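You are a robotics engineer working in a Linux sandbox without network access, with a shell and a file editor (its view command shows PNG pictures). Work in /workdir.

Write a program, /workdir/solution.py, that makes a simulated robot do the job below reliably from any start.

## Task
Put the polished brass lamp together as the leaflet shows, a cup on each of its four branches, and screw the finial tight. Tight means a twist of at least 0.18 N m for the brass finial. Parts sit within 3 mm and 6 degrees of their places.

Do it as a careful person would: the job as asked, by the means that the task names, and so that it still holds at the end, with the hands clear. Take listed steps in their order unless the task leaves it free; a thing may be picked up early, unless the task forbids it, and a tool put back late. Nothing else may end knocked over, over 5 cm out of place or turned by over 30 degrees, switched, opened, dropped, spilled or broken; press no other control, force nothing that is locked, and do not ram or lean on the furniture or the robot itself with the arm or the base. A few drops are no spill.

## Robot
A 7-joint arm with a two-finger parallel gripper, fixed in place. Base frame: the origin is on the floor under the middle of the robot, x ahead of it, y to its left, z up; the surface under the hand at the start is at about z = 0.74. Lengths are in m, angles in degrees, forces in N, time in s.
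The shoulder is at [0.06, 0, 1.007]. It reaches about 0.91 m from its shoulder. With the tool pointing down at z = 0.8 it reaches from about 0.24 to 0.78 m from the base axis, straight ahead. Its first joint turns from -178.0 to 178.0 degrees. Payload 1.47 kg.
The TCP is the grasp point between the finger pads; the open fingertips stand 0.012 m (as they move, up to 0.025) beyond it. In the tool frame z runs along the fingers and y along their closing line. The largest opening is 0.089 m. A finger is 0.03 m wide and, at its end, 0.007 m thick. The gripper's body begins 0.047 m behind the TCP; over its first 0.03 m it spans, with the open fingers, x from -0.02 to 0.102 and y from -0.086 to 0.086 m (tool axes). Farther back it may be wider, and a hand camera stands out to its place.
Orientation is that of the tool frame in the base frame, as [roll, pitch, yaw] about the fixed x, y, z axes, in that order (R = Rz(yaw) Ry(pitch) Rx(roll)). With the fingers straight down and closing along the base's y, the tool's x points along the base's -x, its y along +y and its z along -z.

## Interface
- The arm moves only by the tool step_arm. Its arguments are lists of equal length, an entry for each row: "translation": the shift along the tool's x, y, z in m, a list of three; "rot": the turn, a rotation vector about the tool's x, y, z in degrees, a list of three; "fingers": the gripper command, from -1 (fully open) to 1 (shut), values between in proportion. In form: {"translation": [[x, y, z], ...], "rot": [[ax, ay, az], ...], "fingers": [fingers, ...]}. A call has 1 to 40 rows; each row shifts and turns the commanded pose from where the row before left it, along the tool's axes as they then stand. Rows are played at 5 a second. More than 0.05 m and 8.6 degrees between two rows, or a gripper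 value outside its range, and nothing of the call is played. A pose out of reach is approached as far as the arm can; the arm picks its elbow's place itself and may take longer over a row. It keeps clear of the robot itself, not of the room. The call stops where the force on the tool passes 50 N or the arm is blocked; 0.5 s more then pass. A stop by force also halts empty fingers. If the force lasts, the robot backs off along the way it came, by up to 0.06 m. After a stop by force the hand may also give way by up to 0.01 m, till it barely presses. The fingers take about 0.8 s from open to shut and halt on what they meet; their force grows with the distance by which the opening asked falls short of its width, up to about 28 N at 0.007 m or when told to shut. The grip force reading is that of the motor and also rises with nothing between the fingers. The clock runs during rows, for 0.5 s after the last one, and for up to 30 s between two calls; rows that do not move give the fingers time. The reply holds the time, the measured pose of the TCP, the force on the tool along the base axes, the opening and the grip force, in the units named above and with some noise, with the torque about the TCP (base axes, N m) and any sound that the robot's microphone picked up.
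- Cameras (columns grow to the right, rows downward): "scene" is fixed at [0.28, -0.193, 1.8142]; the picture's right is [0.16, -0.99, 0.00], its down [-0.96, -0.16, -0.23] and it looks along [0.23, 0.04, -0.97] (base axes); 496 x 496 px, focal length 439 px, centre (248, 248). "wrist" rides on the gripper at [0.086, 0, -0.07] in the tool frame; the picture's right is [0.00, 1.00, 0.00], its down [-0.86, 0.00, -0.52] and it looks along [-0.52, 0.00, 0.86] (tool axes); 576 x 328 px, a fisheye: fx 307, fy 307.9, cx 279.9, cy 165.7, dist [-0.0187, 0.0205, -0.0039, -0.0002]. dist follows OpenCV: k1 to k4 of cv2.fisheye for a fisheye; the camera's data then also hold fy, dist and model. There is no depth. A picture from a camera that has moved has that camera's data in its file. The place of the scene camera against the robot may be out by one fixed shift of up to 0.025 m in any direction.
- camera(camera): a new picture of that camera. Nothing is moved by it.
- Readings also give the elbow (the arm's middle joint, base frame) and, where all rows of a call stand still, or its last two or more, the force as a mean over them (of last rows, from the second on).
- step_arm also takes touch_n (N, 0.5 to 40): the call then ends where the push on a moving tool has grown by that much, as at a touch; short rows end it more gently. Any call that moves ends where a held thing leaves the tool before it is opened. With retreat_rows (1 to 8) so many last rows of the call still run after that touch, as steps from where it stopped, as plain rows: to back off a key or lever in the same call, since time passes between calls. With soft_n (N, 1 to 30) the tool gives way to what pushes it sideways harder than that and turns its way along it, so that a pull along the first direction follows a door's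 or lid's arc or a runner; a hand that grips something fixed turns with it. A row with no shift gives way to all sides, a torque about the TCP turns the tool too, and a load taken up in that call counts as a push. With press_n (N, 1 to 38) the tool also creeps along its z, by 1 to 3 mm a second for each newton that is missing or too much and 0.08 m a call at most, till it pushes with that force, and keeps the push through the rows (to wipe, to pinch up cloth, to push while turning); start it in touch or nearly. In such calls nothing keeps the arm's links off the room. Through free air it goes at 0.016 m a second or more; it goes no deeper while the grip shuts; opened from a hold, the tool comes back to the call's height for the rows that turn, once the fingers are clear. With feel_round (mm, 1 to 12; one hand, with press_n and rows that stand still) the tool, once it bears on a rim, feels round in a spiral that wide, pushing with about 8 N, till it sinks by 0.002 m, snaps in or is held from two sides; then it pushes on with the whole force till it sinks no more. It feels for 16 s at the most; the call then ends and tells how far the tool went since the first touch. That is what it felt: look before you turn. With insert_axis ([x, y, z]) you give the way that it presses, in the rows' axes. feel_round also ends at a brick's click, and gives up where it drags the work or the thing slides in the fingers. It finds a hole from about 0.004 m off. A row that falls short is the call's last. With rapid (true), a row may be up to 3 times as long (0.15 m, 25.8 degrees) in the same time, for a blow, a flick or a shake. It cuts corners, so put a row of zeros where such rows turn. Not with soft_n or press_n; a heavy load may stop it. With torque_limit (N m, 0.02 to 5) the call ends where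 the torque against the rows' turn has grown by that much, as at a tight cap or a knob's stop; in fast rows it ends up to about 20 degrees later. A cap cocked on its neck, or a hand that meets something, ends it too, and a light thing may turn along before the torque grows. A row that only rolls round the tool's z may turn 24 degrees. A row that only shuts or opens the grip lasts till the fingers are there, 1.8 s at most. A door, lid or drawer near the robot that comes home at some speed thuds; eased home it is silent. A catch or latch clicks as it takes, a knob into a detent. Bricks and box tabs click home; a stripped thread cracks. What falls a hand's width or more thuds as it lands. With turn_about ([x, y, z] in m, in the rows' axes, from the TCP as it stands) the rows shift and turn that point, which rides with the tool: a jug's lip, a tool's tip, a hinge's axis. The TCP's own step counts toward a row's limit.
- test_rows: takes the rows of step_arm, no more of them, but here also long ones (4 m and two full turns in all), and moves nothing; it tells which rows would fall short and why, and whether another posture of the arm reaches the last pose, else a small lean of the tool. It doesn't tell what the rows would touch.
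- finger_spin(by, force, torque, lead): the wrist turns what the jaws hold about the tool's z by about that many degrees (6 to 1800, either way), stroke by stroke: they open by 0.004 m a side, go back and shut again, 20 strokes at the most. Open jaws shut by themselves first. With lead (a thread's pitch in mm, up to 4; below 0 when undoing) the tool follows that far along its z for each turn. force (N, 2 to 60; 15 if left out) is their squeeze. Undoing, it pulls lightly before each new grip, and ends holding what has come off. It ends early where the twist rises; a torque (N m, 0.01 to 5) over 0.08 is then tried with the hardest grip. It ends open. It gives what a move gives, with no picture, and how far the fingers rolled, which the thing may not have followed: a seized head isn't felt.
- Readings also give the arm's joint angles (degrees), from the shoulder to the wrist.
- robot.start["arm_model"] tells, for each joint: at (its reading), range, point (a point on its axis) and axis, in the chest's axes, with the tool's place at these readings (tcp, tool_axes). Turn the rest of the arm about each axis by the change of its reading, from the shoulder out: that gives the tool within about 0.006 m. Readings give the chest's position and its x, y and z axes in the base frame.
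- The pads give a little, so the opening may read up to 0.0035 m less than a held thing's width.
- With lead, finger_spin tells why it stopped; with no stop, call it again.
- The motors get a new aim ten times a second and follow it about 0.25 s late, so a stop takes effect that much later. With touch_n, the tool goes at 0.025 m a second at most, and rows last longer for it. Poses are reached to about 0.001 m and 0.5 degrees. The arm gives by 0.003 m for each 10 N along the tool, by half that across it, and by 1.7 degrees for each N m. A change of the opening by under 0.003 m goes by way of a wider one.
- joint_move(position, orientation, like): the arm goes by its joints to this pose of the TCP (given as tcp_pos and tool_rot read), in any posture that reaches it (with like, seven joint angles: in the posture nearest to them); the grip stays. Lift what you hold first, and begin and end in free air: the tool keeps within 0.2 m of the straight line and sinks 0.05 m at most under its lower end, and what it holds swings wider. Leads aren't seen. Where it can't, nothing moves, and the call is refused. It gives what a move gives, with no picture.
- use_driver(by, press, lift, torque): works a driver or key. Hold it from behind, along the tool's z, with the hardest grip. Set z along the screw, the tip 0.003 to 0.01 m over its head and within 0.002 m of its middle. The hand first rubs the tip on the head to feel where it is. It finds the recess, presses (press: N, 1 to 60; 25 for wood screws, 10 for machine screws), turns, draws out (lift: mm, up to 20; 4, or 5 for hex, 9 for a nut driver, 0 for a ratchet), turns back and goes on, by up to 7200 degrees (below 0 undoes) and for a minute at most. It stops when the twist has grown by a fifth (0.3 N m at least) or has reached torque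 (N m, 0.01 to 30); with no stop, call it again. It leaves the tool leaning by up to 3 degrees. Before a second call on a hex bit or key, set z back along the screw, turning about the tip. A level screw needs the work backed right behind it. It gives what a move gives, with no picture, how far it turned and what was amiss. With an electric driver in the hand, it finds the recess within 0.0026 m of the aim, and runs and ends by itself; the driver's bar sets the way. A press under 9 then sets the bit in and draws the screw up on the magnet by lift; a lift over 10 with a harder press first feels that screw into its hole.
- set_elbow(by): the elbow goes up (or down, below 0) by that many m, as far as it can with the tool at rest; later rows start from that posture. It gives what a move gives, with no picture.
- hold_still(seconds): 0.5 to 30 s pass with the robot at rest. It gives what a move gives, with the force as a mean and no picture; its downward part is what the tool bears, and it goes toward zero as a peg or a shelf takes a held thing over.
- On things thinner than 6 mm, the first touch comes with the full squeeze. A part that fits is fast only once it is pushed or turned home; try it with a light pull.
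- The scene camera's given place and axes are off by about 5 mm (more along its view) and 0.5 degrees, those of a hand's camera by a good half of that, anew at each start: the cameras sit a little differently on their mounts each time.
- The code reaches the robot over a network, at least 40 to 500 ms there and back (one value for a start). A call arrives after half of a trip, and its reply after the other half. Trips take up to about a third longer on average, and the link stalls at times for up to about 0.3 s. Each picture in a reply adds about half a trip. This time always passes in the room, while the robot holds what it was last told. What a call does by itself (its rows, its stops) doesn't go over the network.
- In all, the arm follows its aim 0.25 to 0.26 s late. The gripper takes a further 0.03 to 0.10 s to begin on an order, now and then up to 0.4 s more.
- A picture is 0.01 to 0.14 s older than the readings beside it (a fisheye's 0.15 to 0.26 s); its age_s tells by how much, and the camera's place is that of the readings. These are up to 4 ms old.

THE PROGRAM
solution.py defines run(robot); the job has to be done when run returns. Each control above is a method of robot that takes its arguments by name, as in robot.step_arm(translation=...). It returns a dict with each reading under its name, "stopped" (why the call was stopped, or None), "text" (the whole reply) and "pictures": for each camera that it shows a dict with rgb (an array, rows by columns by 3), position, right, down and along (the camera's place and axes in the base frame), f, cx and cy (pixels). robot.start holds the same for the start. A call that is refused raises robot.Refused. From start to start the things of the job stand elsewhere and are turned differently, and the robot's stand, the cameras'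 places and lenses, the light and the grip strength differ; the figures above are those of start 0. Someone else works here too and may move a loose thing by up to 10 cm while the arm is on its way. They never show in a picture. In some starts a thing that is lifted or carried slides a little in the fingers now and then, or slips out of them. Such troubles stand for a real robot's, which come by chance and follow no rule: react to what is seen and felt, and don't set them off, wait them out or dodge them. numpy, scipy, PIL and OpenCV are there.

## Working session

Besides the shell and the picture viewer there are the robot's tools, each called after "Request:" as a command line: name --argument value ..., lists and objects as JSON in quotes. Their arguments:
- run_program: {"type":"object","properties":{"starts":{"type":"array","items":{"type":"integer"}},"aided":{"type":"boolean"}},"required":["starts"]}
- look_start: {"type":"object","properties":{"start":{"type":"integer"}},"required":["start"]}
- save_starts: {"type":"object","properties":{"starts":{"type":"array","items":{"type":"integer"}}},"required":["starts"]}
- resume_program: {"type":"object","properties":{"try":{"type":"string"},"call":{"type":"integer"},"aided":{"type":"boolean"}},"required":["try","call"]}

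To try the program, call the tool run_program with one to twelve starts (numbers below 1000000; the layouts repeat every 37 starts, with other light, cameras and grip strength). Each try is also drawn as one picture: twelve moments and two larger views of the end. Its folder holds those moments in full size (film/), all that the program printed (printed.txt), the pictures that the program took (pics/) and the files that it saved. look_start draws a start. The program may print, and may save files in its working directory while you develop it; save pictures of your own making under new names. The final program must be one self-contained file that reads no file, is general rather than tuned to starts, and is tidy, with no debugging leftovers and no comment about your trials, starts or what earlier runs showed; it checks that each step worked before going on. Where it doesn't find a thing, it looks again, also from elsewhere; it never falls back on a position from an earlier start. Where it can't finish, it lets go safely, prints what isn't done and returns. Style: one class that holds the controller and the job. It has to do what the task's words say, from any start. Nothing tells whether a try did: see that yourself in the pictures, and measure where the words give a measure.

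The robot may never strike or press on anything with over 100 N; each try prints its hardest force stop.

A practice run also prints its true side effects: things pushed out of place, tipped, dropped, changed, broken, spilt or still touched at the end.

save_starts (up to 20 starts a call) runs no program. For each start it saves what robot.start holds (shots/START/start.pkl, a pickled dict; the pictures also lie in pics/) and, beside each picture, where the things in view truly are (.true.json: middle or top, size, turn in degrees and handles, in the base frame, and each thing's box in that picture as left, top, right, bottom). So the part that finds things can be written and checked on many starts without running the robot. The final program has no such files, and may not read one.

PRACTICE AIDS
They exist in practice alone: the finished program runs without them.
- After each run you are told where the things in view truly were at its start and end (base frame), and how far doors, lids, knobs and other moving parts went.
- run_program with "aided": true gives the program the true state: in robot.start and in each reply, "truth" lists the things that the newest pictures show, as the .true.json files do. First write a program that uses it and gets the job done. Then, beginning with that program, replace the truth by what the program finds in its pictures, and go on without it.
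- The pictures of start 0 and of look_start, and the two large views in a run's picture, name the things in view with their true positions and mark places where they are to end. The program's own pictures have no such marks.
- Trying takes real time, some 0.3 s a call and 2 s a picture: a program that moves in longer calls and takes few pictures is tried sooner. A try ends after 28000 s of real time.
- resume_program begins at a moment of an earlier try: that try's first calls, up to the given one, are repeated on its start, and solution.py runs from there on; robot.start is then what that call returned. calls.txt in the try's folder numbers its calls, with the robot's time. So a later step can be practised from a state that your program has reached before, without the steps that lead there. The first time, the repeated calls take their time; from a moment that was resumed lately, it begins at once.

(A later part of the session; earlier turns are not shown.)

View /workdir/w/m1.png

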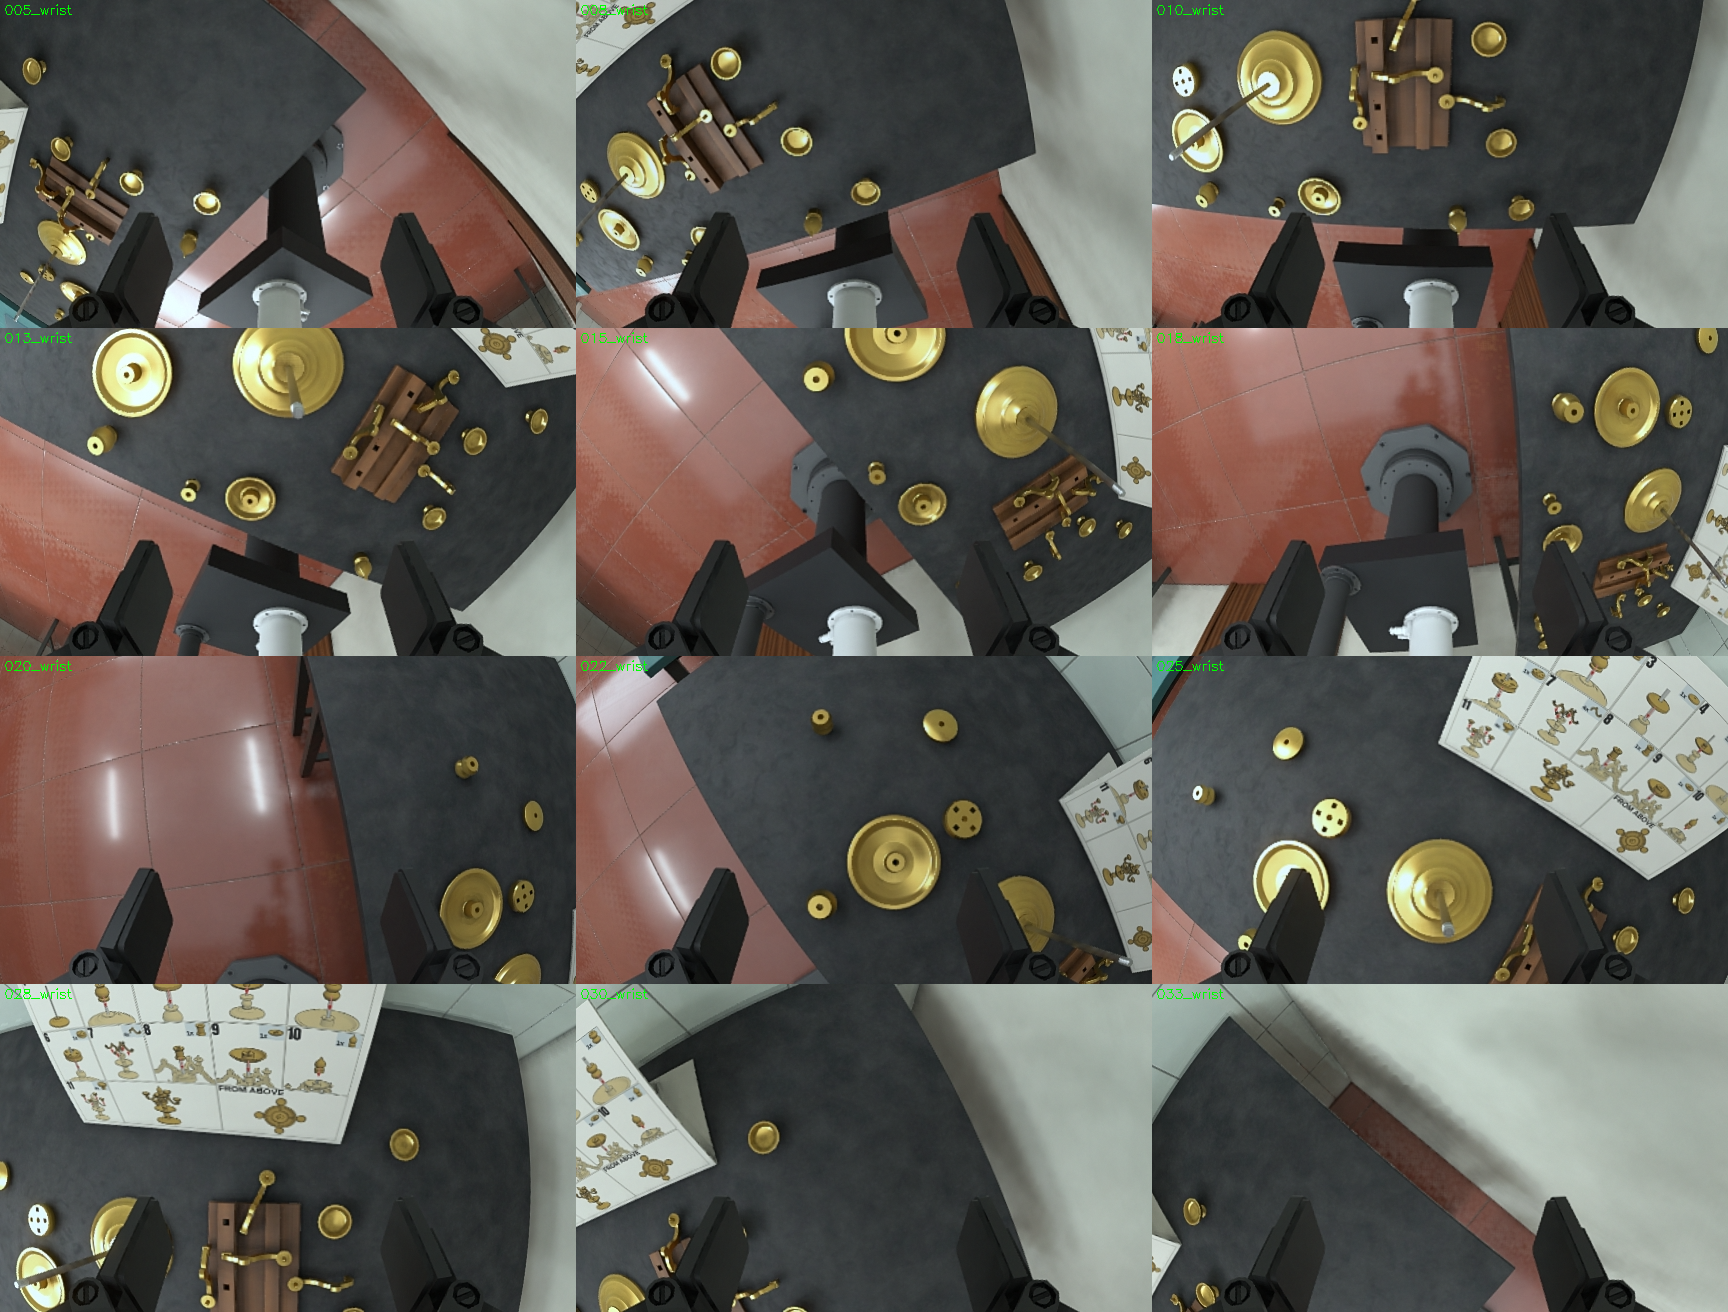

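```bash
cd /workdir; ls; ls w runs; cat w/xlib.py; cat w/mont.py
```

```text
pics
runs
shots
solution.py
start0
w
runs:
003_start0
004_start0
005_start0
006_start10
007_start0
008_start0
009_start3
010_start19
011_start10
011_start13
011_start2
011_start26

w:
a.png
b.png
m0.png
m1.png
mont.py
t1.py
t2.py
t3.py
tab.py
tab2.py
xlib.py
import numpy as np, time, pickle
from scipy.spatial.transform import Rotation as Rot
np.set_printoptions(precision=4,suppress=True,linewidth=160)
def down(yaw=0.0,tilt=0.0):
    """camera looks toward azimuth yaw; tilt>0 swings the fingers toward that azimuth"""
    return (Rot.from_euler('z',yaw,degrees=True)*Rot.from_euler('y',-tilt,degrees=True)).as_matrix()@np.diag([-1.,1,-1])
class X:
    def __init__(s,robot):
        s.r=robot; s.take(robot.start); s.cp,s.cR=s.p.copy(),s.R.copy(); s.f=-1; s.shots=[]
        s.truth=robot.start.get('truth')
    def take(s,r):
        s.last=r; s.p=np.array(r['tcp_pos']); s.R=Rot.from_euler('xyz',r['tool_rot'],degrees=True).as_matrix()
    def rows(s,p,R,v=0.04,w=7):
        rv=Rot.from_matrix(s.cR.T@R).as_rotvec(); d=np.array(p)-s.cp
        n=max(1,int(np.ceil(max(np.linalg.norm(d)/v,np.degrees(np.linalg.norm(rv))/w))))
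        T=[];Q=[];Rc=s.cR
        for i in range(n):
            T.append((Rc.T@d/n).tolist()); Q.append(np.degrees(rv/n).tolist()); Rc=Rc@Rot.from_rotvec(rv/n).as_matrix()
        return T,Q
    def go(s,p,R=None,v=0.04,w=7,say=True,**k):
        R=s.cR if R is None else R
        T,Q=s.rows(p,R,v,w)
        for i in range(0,len(T),40):
            r=s.r.step_arm(translation=T[i:i+40],rot=Q[i:i+40],fingers=[s.f]*len(T[i:i+40]),**k); s.take(r)
            if r['stopped']: break
        s.cp,s.cR=np.array(p,float),R
        e=(s.p-s.cp)*1000; a=np.degrees(Rot.from_matrix(s.R@s.cR.T).as_rotvec())
        extra={k:v for k,v in r.items() if k not in ('text','t','tcp_pos','tool_rot','contact_force','wrist_torque','grip_width','finger_force','joint angles','elbow','chest position','chest axes','truth','pictures',"joints allow a turn about the tool's z of") and v is not None}
        if say: print('go',r['t'],s.cp,'err',e.round(1),a.round(2),'F',r['contact_force'],'w',r['grip_width'],r['joint angles'],extra)
        if r['stopped'] or np.linalg.norm(e)>4 or np.linalg.norm(a)>2: s.cp,s.cR=s.p.copy(),s.R.copy()
        return r
    def grip(s,f,**k):
        s.f=f; r=s.r.step_arm(translation=[[0,0,0]],rot=[[0,0,0]],fingers=[f],**k); s.take(r)
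        print('grip',f,r['grip_width'],r['finger_force'],r['contact_force'],r.get('mean force'),s.p,r['stopped']); return r
    def width(s,w): return s.grip(float(np.clip(1-2*w/0.0886,-1,1)))
    def shot(s,tag='',cam='wrist'):
        r=s.r.camera(camera=cam); pic=r['pictures'][cam]
        s.shots.append(dict(tag=tag,pic=pic,p=s.p.copy(),R=s.R.copy(),truth=r.get('truth'),w=s.last['grip_width'],q=s.last['joint angles']))
        pickle.dump(s.shots,open('shots.pkl','wb')); return r
    def thing(s,name,k=0):
        return [t for t in s.truth if t['name']==name][k]
    def lookpose(s,target,dist,yaw,tilt,off=0):
        R=down(yaw,tilt); a=np.radians(31.07+off)
        al=R@np.array([-np.sin(a),0,np.cos(a)])
        cam=np.array(target)-al*dist
        return cam-R@np.array([0.086,0,-0.07]),R
    def fine(s,p,R=None,n=3,tol=0.0003):
        R=s.cR if R is None else R
        p=np.array(p,float); r=s.go(p,R,say=False)
        for i in range(n):
            e=p-s.p; a=Rot.from_matrix(R@s.R.T)
            print('   fine',(e*1000).round(2),np.degrees(a.as_rotvec()).round(2))
            if np.linalg.norm(e)<tol: break
            r=s.go(s.cp+e,a.as_matrix()@s.cR,say=False)
        return r
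    def hold(s,t=1.0):
        r=s.r.hold_still(seconds=t); s.take(r); print('hold',s.p,r['mean force'],r['wrist_torque'],r['grip_width'],r['finger_force'],[l for l in r['text'].split('\n') if 'sound' in l or 'hear' in l]); return r
    def brief(s,r):
        return {k:v for k,v in r.items() if k not in ('text','joint angles','elbow','chest position','chest axes','truth','pictures',"joints allow a turn about the tool's z of") and v is not None}
    def live(s,name,k=0):
        l=[t for t in s.last['truth'] if t['name']==name]
        return [(t['centre'],t['yaw'],t['tilt']) for t in l]
    def path(s,poses,**k):
        T=[];Q=[];p0,R0=s.cp,s.cR
        for p,R in poses:
            T.append((R0.T@(p-p0)).tolist()); Q.append(np.degrees(Rot.from_matrix(R0.T@R).as_rotvec()).tolist()); p0,R0=p,R
        r=s.r.step_arm(translation=T,rot=Q,fingers=[s.f]*len(T),**k); s.take(r); s.cp,s.cR=p0,R0
        if r['stopped']: s.cp,s.cR=s.p.copy(),s.R.copy()
        return r
def tip(w): return 0.012+0.055*(np.sqrt(1-(0.6448-(0.0886-w)/0.11)**2)-0.7643)
import sys,cv2,glob,numpy as np
def mont(files,out,cols=2,scale=1.0):
    ims=[]
    for f in files:
        im=cv2.imread(f); 
        if im.shape[:2]!=(328,576):
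            c=np.zeros((328,576,3),np.uint8); c[:,:328]=cv2.resize(im,(328,328),interpolation=cv2.INTER_AREA); im=c
        im=cv2.resize(im,None,fx=scale,fy=scale,interpolation=cv2.INTER_CUBIC)
        cv2.putText(im,f.split('/')[-1][:-4],(4,14),0,0.45,(0,255,0),1); ims.append(im)
    while len(ims)%cols: ims.append(ims[0]*0)
    cv2.imwrite(out,np.vstack([np.hstack(ims[i:i+cols]) for i in range(0,len(ims),cols)]))
if __name__=='__main__':
    d=sys.argv[1]; a,b=int(sys.argv[2]),int(sys.argv[3])
    fs=sorted(glob.glob(d+'/pics/*.png'),key=lambda f:(int(f.split('/')[-1].split('_')[0]),f))[a:b]
    mont(fs,sys.argv[4] if len(sys.argv)>4 else 'w/m.png',int(sys.argv[5]) if len(sys.argv)>5 else 2,float(sys.argv[6]) if len(sys.argv)>6 else 1.25)
```

View /workdir/start0/pics/000_scene.png

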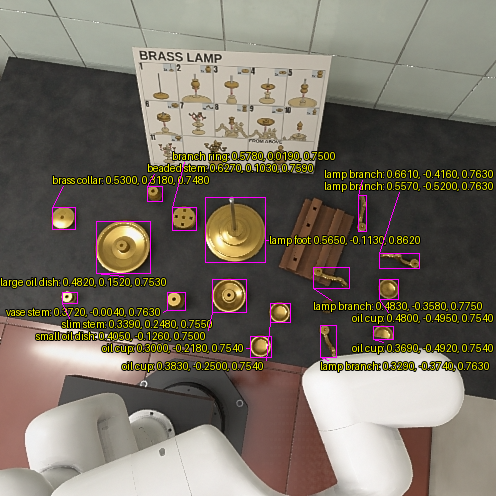

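View /workdir/start0/pics/000_wrist.png

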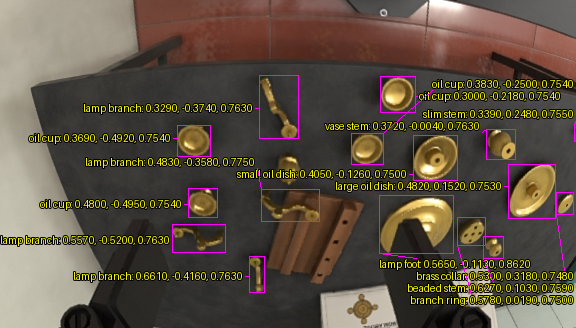

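```bash
cd /workdir; python -c "
import pickle
for r in ['004_start0','005_start0','007_start0','009_start3','010_start19']:
    s=pickle.load(open('runs/'+r+'/shots.pkl','rb'))
    print(r,[(i,x['tag']) for i,x in enumerate(s)])
"; ls runs/004_start0/pics | head -50; cat shots/0/pics/*wrist.true.json | head -60
```

```text
004_start0 [(0, 's'), (1, 'leaf'), (2, 'leaf'), (3, 'leaf'), (4, 'leaf'), (5, 'leaf'), (6, 'branch ring'), (7, 'branch ring'), (8, 'beaded stem'), (9, 'beaded stem'), (10, 'large oil dish'), (11, 'large oil dish'), (12, 'brass collar'), (13, 'brass collar'), (14, 'slim stem'), (15, 'slim stem'), (16, 'vase stem'), (17, 'vase stem')]
005_start0 [(0, 'br'), (1, 'br'), (2, 'br'), (3, 'br'), (4, 'br'), (5, 'cup'), (6, 'cup'), (7, 'fin'), (8, 'fin'), (9, 'rack'), (10, 'rack'), (11, 'sd'), (12, 'rod'), (13, 'rod'), (14, 'rod'), (15, 'shut')]
007_start0 [(0, 'g'), (1, 'g'), (2, 'g'), (3, 'g'), (4, 'g'), (5, 'g'), (6, 'pre'), (7, 'pre'), (8, 'at'), (9, 'gripped'), (10, 'lift'), (11, 'over'), (12, 'over'), (13, 'touch')]
009_start3 [(0, 'lie'), (1, 'lie'), (2, 'lie'), (3, 'lie'), (4, 'lie'), (5, 'lie'), (6, 'rack'), (7, 'rack'), (8, 'rack'), (9, 'foot'), (10, 'foot'), (11, 'foot')]
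010_start19 [(0, 'vase stem'), (1, 'vase stem'), (2, 'piv'), (3, 'low'), (4, 'brass collar'), (5, 'brass collar'), (6, 'piv'), (7, 'low'), (8, 'large oil dish'), (9, 'large oil dish'), (10, 'piv'), (11, 'low'), (12, 'beaded stem'), (13, 'beaded stem'), (14, 'branch ring'), (15, 'branch ring'), (16, 'end')]
000_scene.json
000_scene.png
000_wrist.json
000_wrist.png
002_scene.json
002_scene.png
004_wrist.json
004_wrist.png
006_wrist.json
006_wrist.png
009_wrist.json
009_wrist.png
011_wrist.json
011_wrist.png
016_wrist.json
016_wrist.png
021_wrist.json
021_wrist.png
024_wrist.json
024_wrist.png
029_wrist.json
029_wrist.png
033_wrist.json
033_wrist.png
038_wrist.json
038_wrist.png
041_wrist.json
041_wrist.png
046_wrist.json
046_wrist.png
049_wrist.json
049_wrist.png
054_wrist.json
054_wrist.png
058_wrist.json
058_wrist.png
062_wrist.json
062_wrist.png
066_wrist.json
066_wrist.png
{"time_s": 0.0, "things": [{"name": "lamp foot", "centre": [0.565, -0.113, 0.862], "size": [0.15, 0.15, 0.245], "yaw": 6.0, "tilt": 0, "foot_top_z": [0.74, 0.985], "box": [379, 195, 453, 253]}, {"name": "vase stem", "centre": [0.372, -0.004, 0.763], "size": [0.044, 0.044, 0.046], "yaw": 115.0, "tilt": 0, "foot_top_z": [0.74, 0.786], "box": [486, 129, 515, 159]}, {"name": "brass collar", "centre": [0.53, 0.318, 0.748], "size": [0.056, 0.056, 0.016], "yaw": 135.0, "tilt": 0, "foot_top_z": [0.74, 0.756], "box": [556, 192, 573, 214]}, {"name": "large oil dish", "centre": [0.482, 0.152, 0.753], "size": [0.132, 0.132, 0.026], "yaw": 179.0, "tilt": 0, "foot_top_z": [0.74, 0.766], "box": [508, 164, 555, 218]}, {"name": "beaded stem", "centre": [0.627, 0.103, 0.759], "size": [0.035, 0.035, 0.038], "yaw": 6.0, "tilt": 0, "foot_top_z": [0.74, 0.778], "box": [483, 236, 503, 258]}, {"name": "branch ring", "centre":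 [0.578, 0.019, 0.75], "size": [0.056, 0.056, 0.02], "yaw": 3.0, "tilt": 0, "foot_top_z": [0.74, 0.76], "box": [457, 217, 485, 245]}, {"name": "slim stem", "centre": [0.339, 0.248, 0.755], "size": [0.024, 0.024, 0.03], "yaw": 84.0, "tilt": 0, "foot_top_z": [0.74, 0.77], "box": [574, 123, 591, 141]}, {"name": "small oil dish", "centre": [0.405, -0.126, 0.75], "size": [0.08, 0.08, 0.02], "yaw": -136.0, "tilt": 0, "foot_top_z": [0.74, 0.76], "box": [413, 135, 457, 180]}, {"name": "lamp branch", "centre": [0.483, -0.358, 0.775], "size": [0.093, 0.021, 0.052], "yaw": 75.0, "tilt": 13, "foot_top_z": [0.739, 0.811], "box": [261, 189, 319, 221]}, {"name": "oil cup", "centre": [0.48, -0.495, 0.754], "size": [0.045, 0.045, 0.029], "yaw": 174.0, "tilt": 0, "foot_top_z": [0.74, 0.769], "box": [188, 188, 217, 217]}, {"name": "lamp branch", "centre": [0.329, -0.374, 0.763], "size": [0.093, 0.021, 0.052], "yaw": 24.0, "tilt": 4, "foot_top_z": [0.734, 0.793], "box": [259, 75, 298, 138]}, {"name": "oil cup", "centre": [0.3, -0.218, 0.754], "size": [0.045, 0.045, 0.029], "yaw": -91.0, "tilt": 0, "foot_top_z": [0.74, 0.769], "box": [380, 76, 415, 112]}, {"name": "lamp branch", "centre": [0.557, -0.52, 0.763], "size": [0.093, 0.021, 0.052], "yaw": -95.0, "tilt": 4, "foot_top_z": [0.734, 0.793], "box": [172, 224, 225, 252]}, {"name": "oil cup", "centre": [0.383, -0.25, 0.754], "size": [0.045, 0.045, 0.029], "yaw": 68.0, "tilt": 0, "foot_top_z": [0.74, 0.769], "box": [351, 133, 383, 164]}, {"name": "lamp branch", "centre": [0.661, -0.416, 0.763], "size": [0.093, 0.021, 0.052], "yaw": -173.0, "tilt": 4, "foot_top_z": [0.734, 0.793], "box": [249, 256, 264, 292]}, {"name": "oil cup", "centre": [0.369, -0.492, 0.754], "size": [0.045, 0.045, 0.029], "yaw": 74.0, "tilt": 0, "foot_top_z": [0.74, 0.769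], "box": [177, 125, 210, 156]}]}
```

```bash
cd /workdir; python w/mont.py runs/004_start0 3 20 w/m0.png 3 1.0; python w/mont.py runs/005_start0 2 18 w/m1.png 3 1.0
```

```text
(no output)
```

View /workdir/w/m0.png

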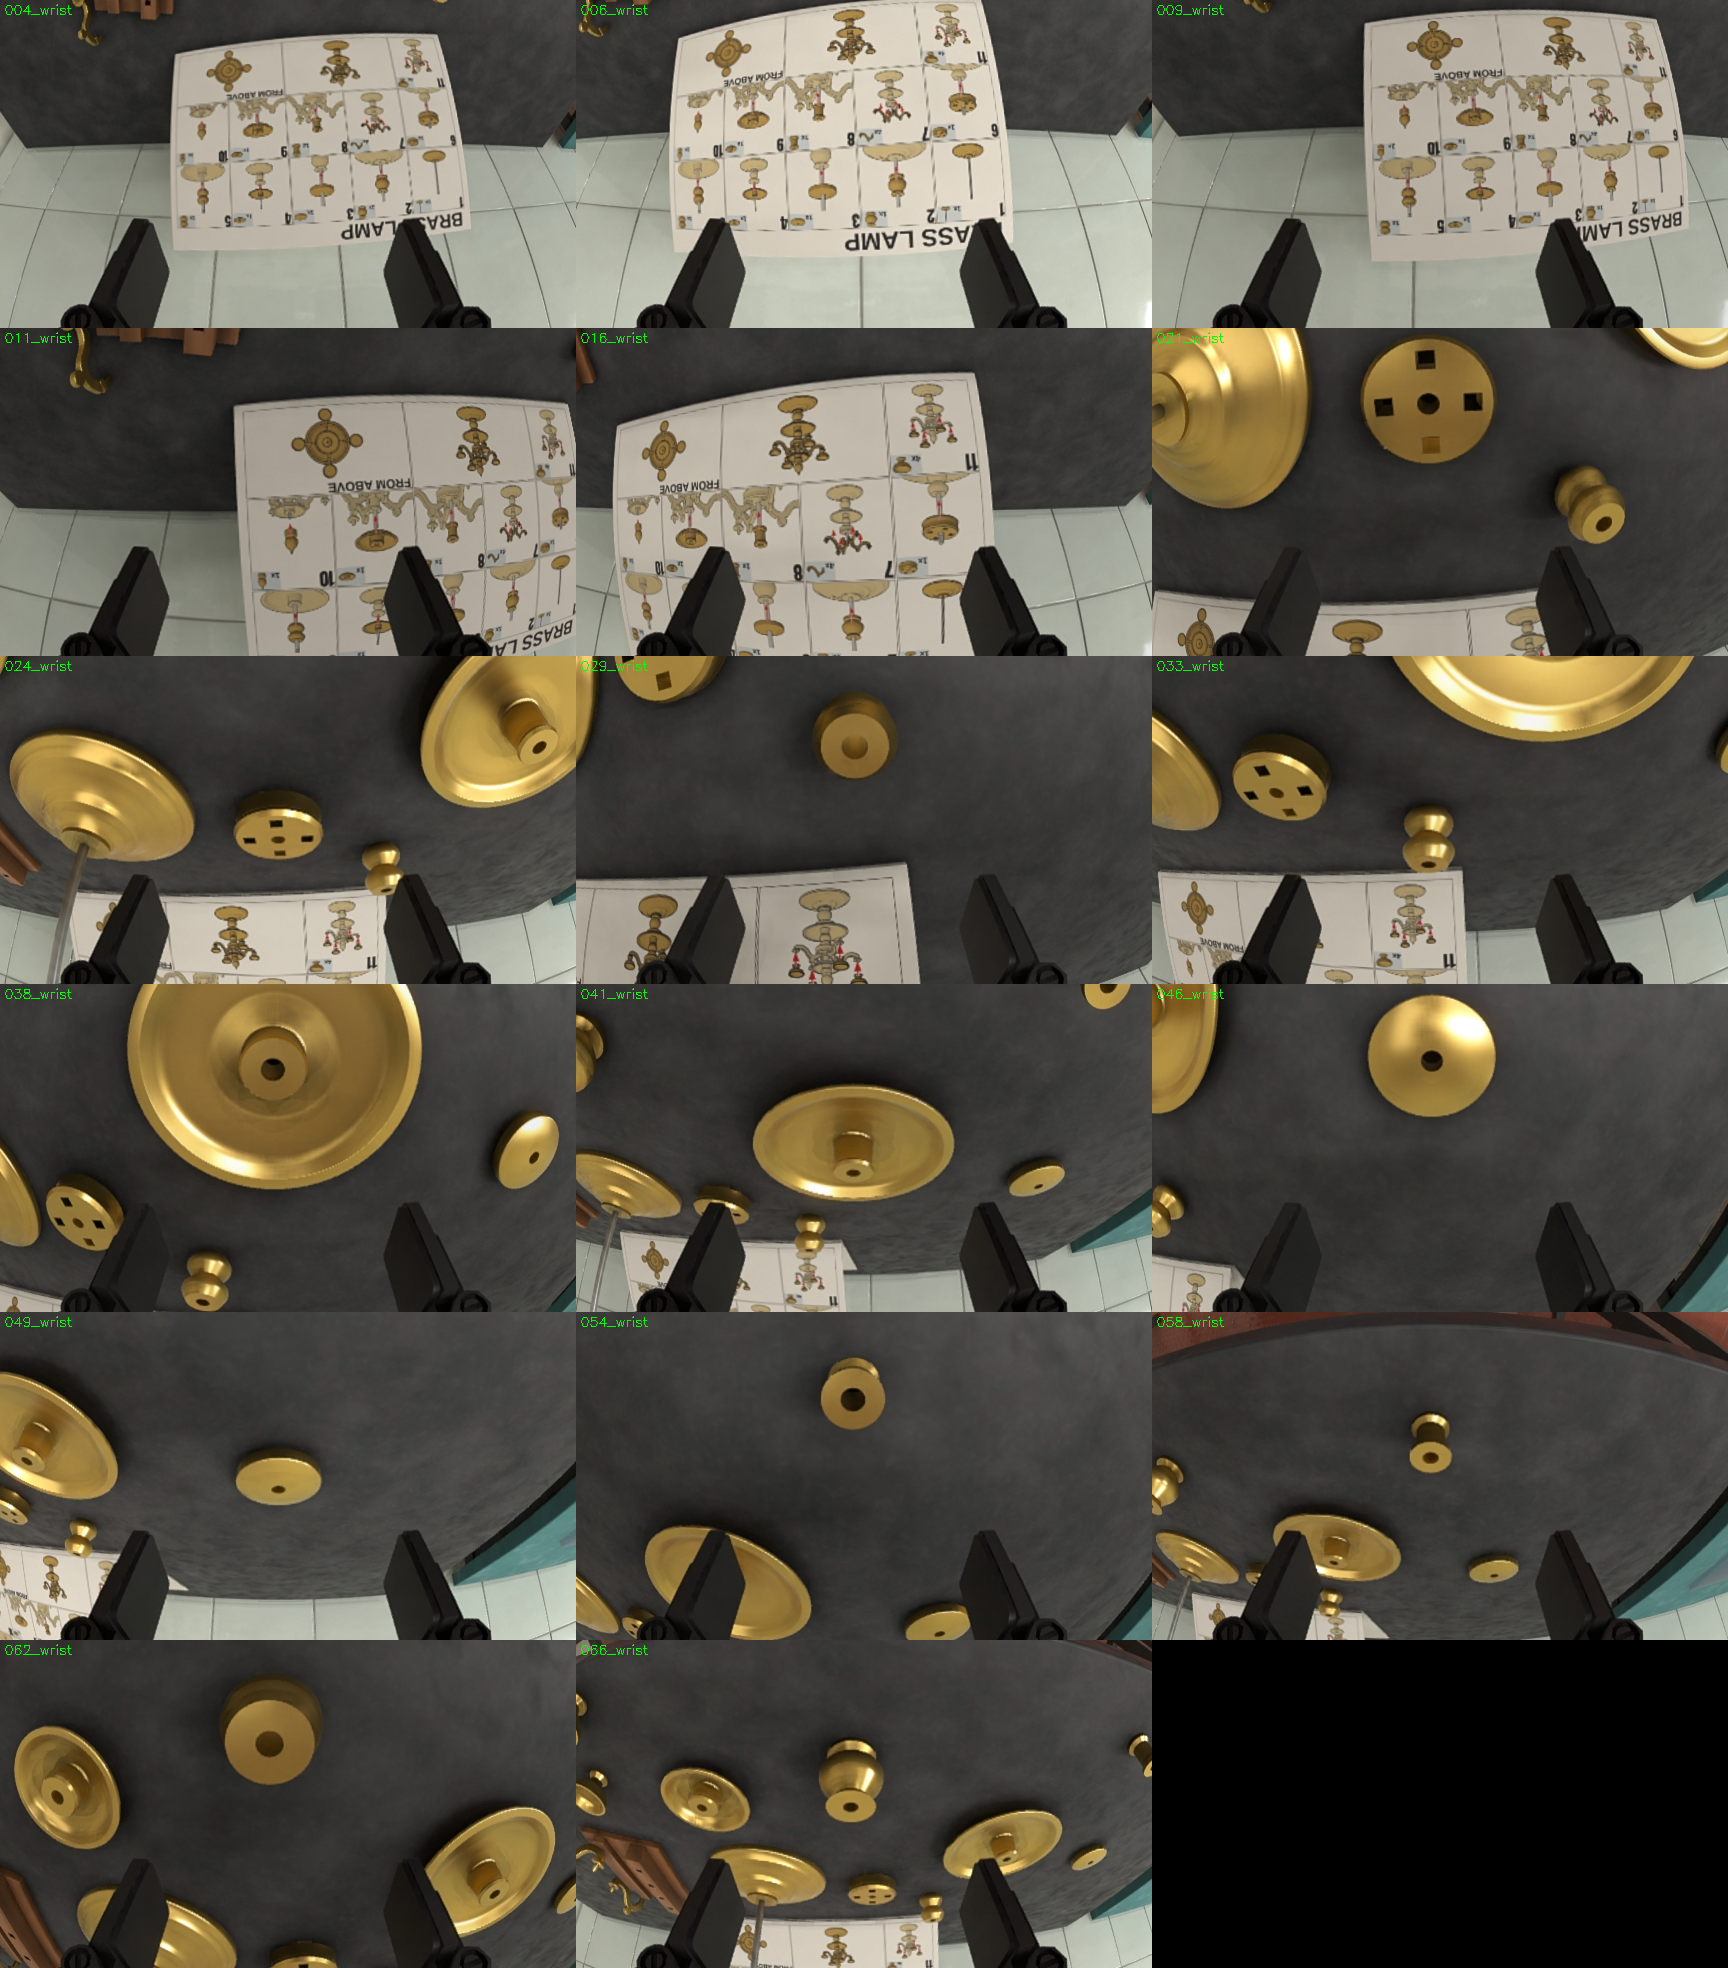

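View /workdir/w/m1.png

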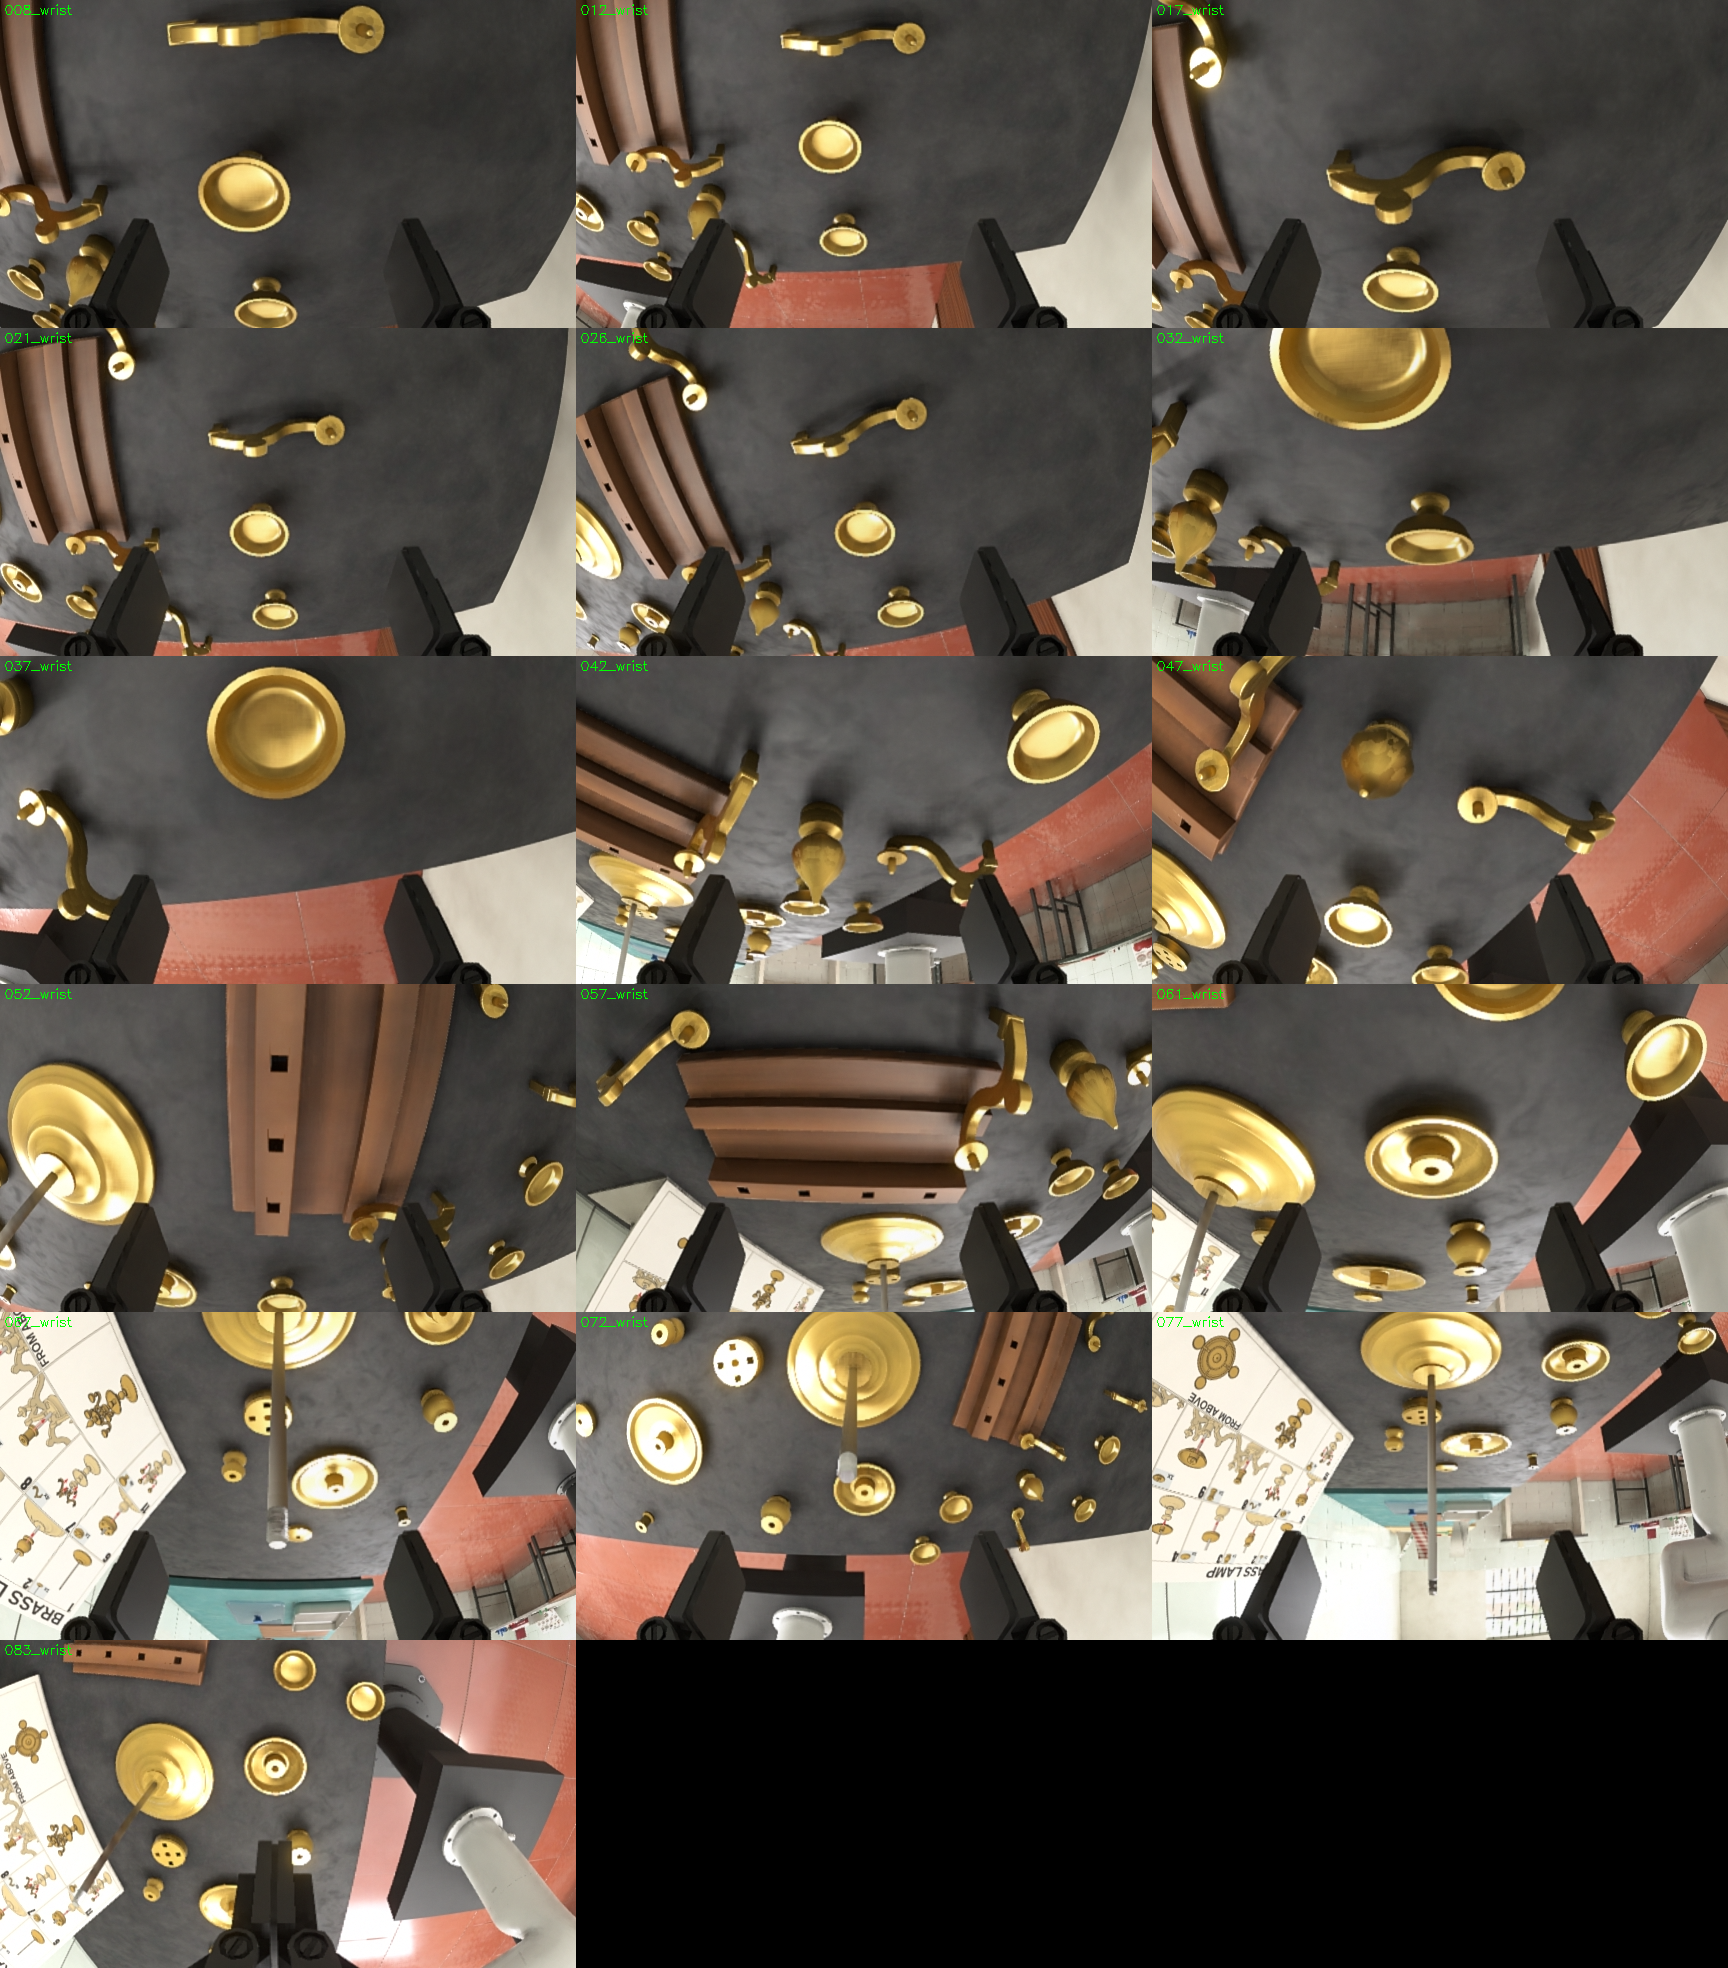

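```bash
cd /workdir; python -c "
import cv2,numpy as np
ims=[]
for s in [1,2,3,6,7,10,13,14,17,20,25,26,27,30,33,34]:
    im=cv2.imread(f'shots/{s}/pics/000_scene.png')[:400]
    cv2.putText(im,str(s),(4,20),0,0.7,(0,255,0),2); ims.append(im)
cv2.imwrite('w/m0.png',np.vstack([np.hstack(ims[i:i+4]) for i in range(0,16,4)]))
"
```

```text
(no output)
```

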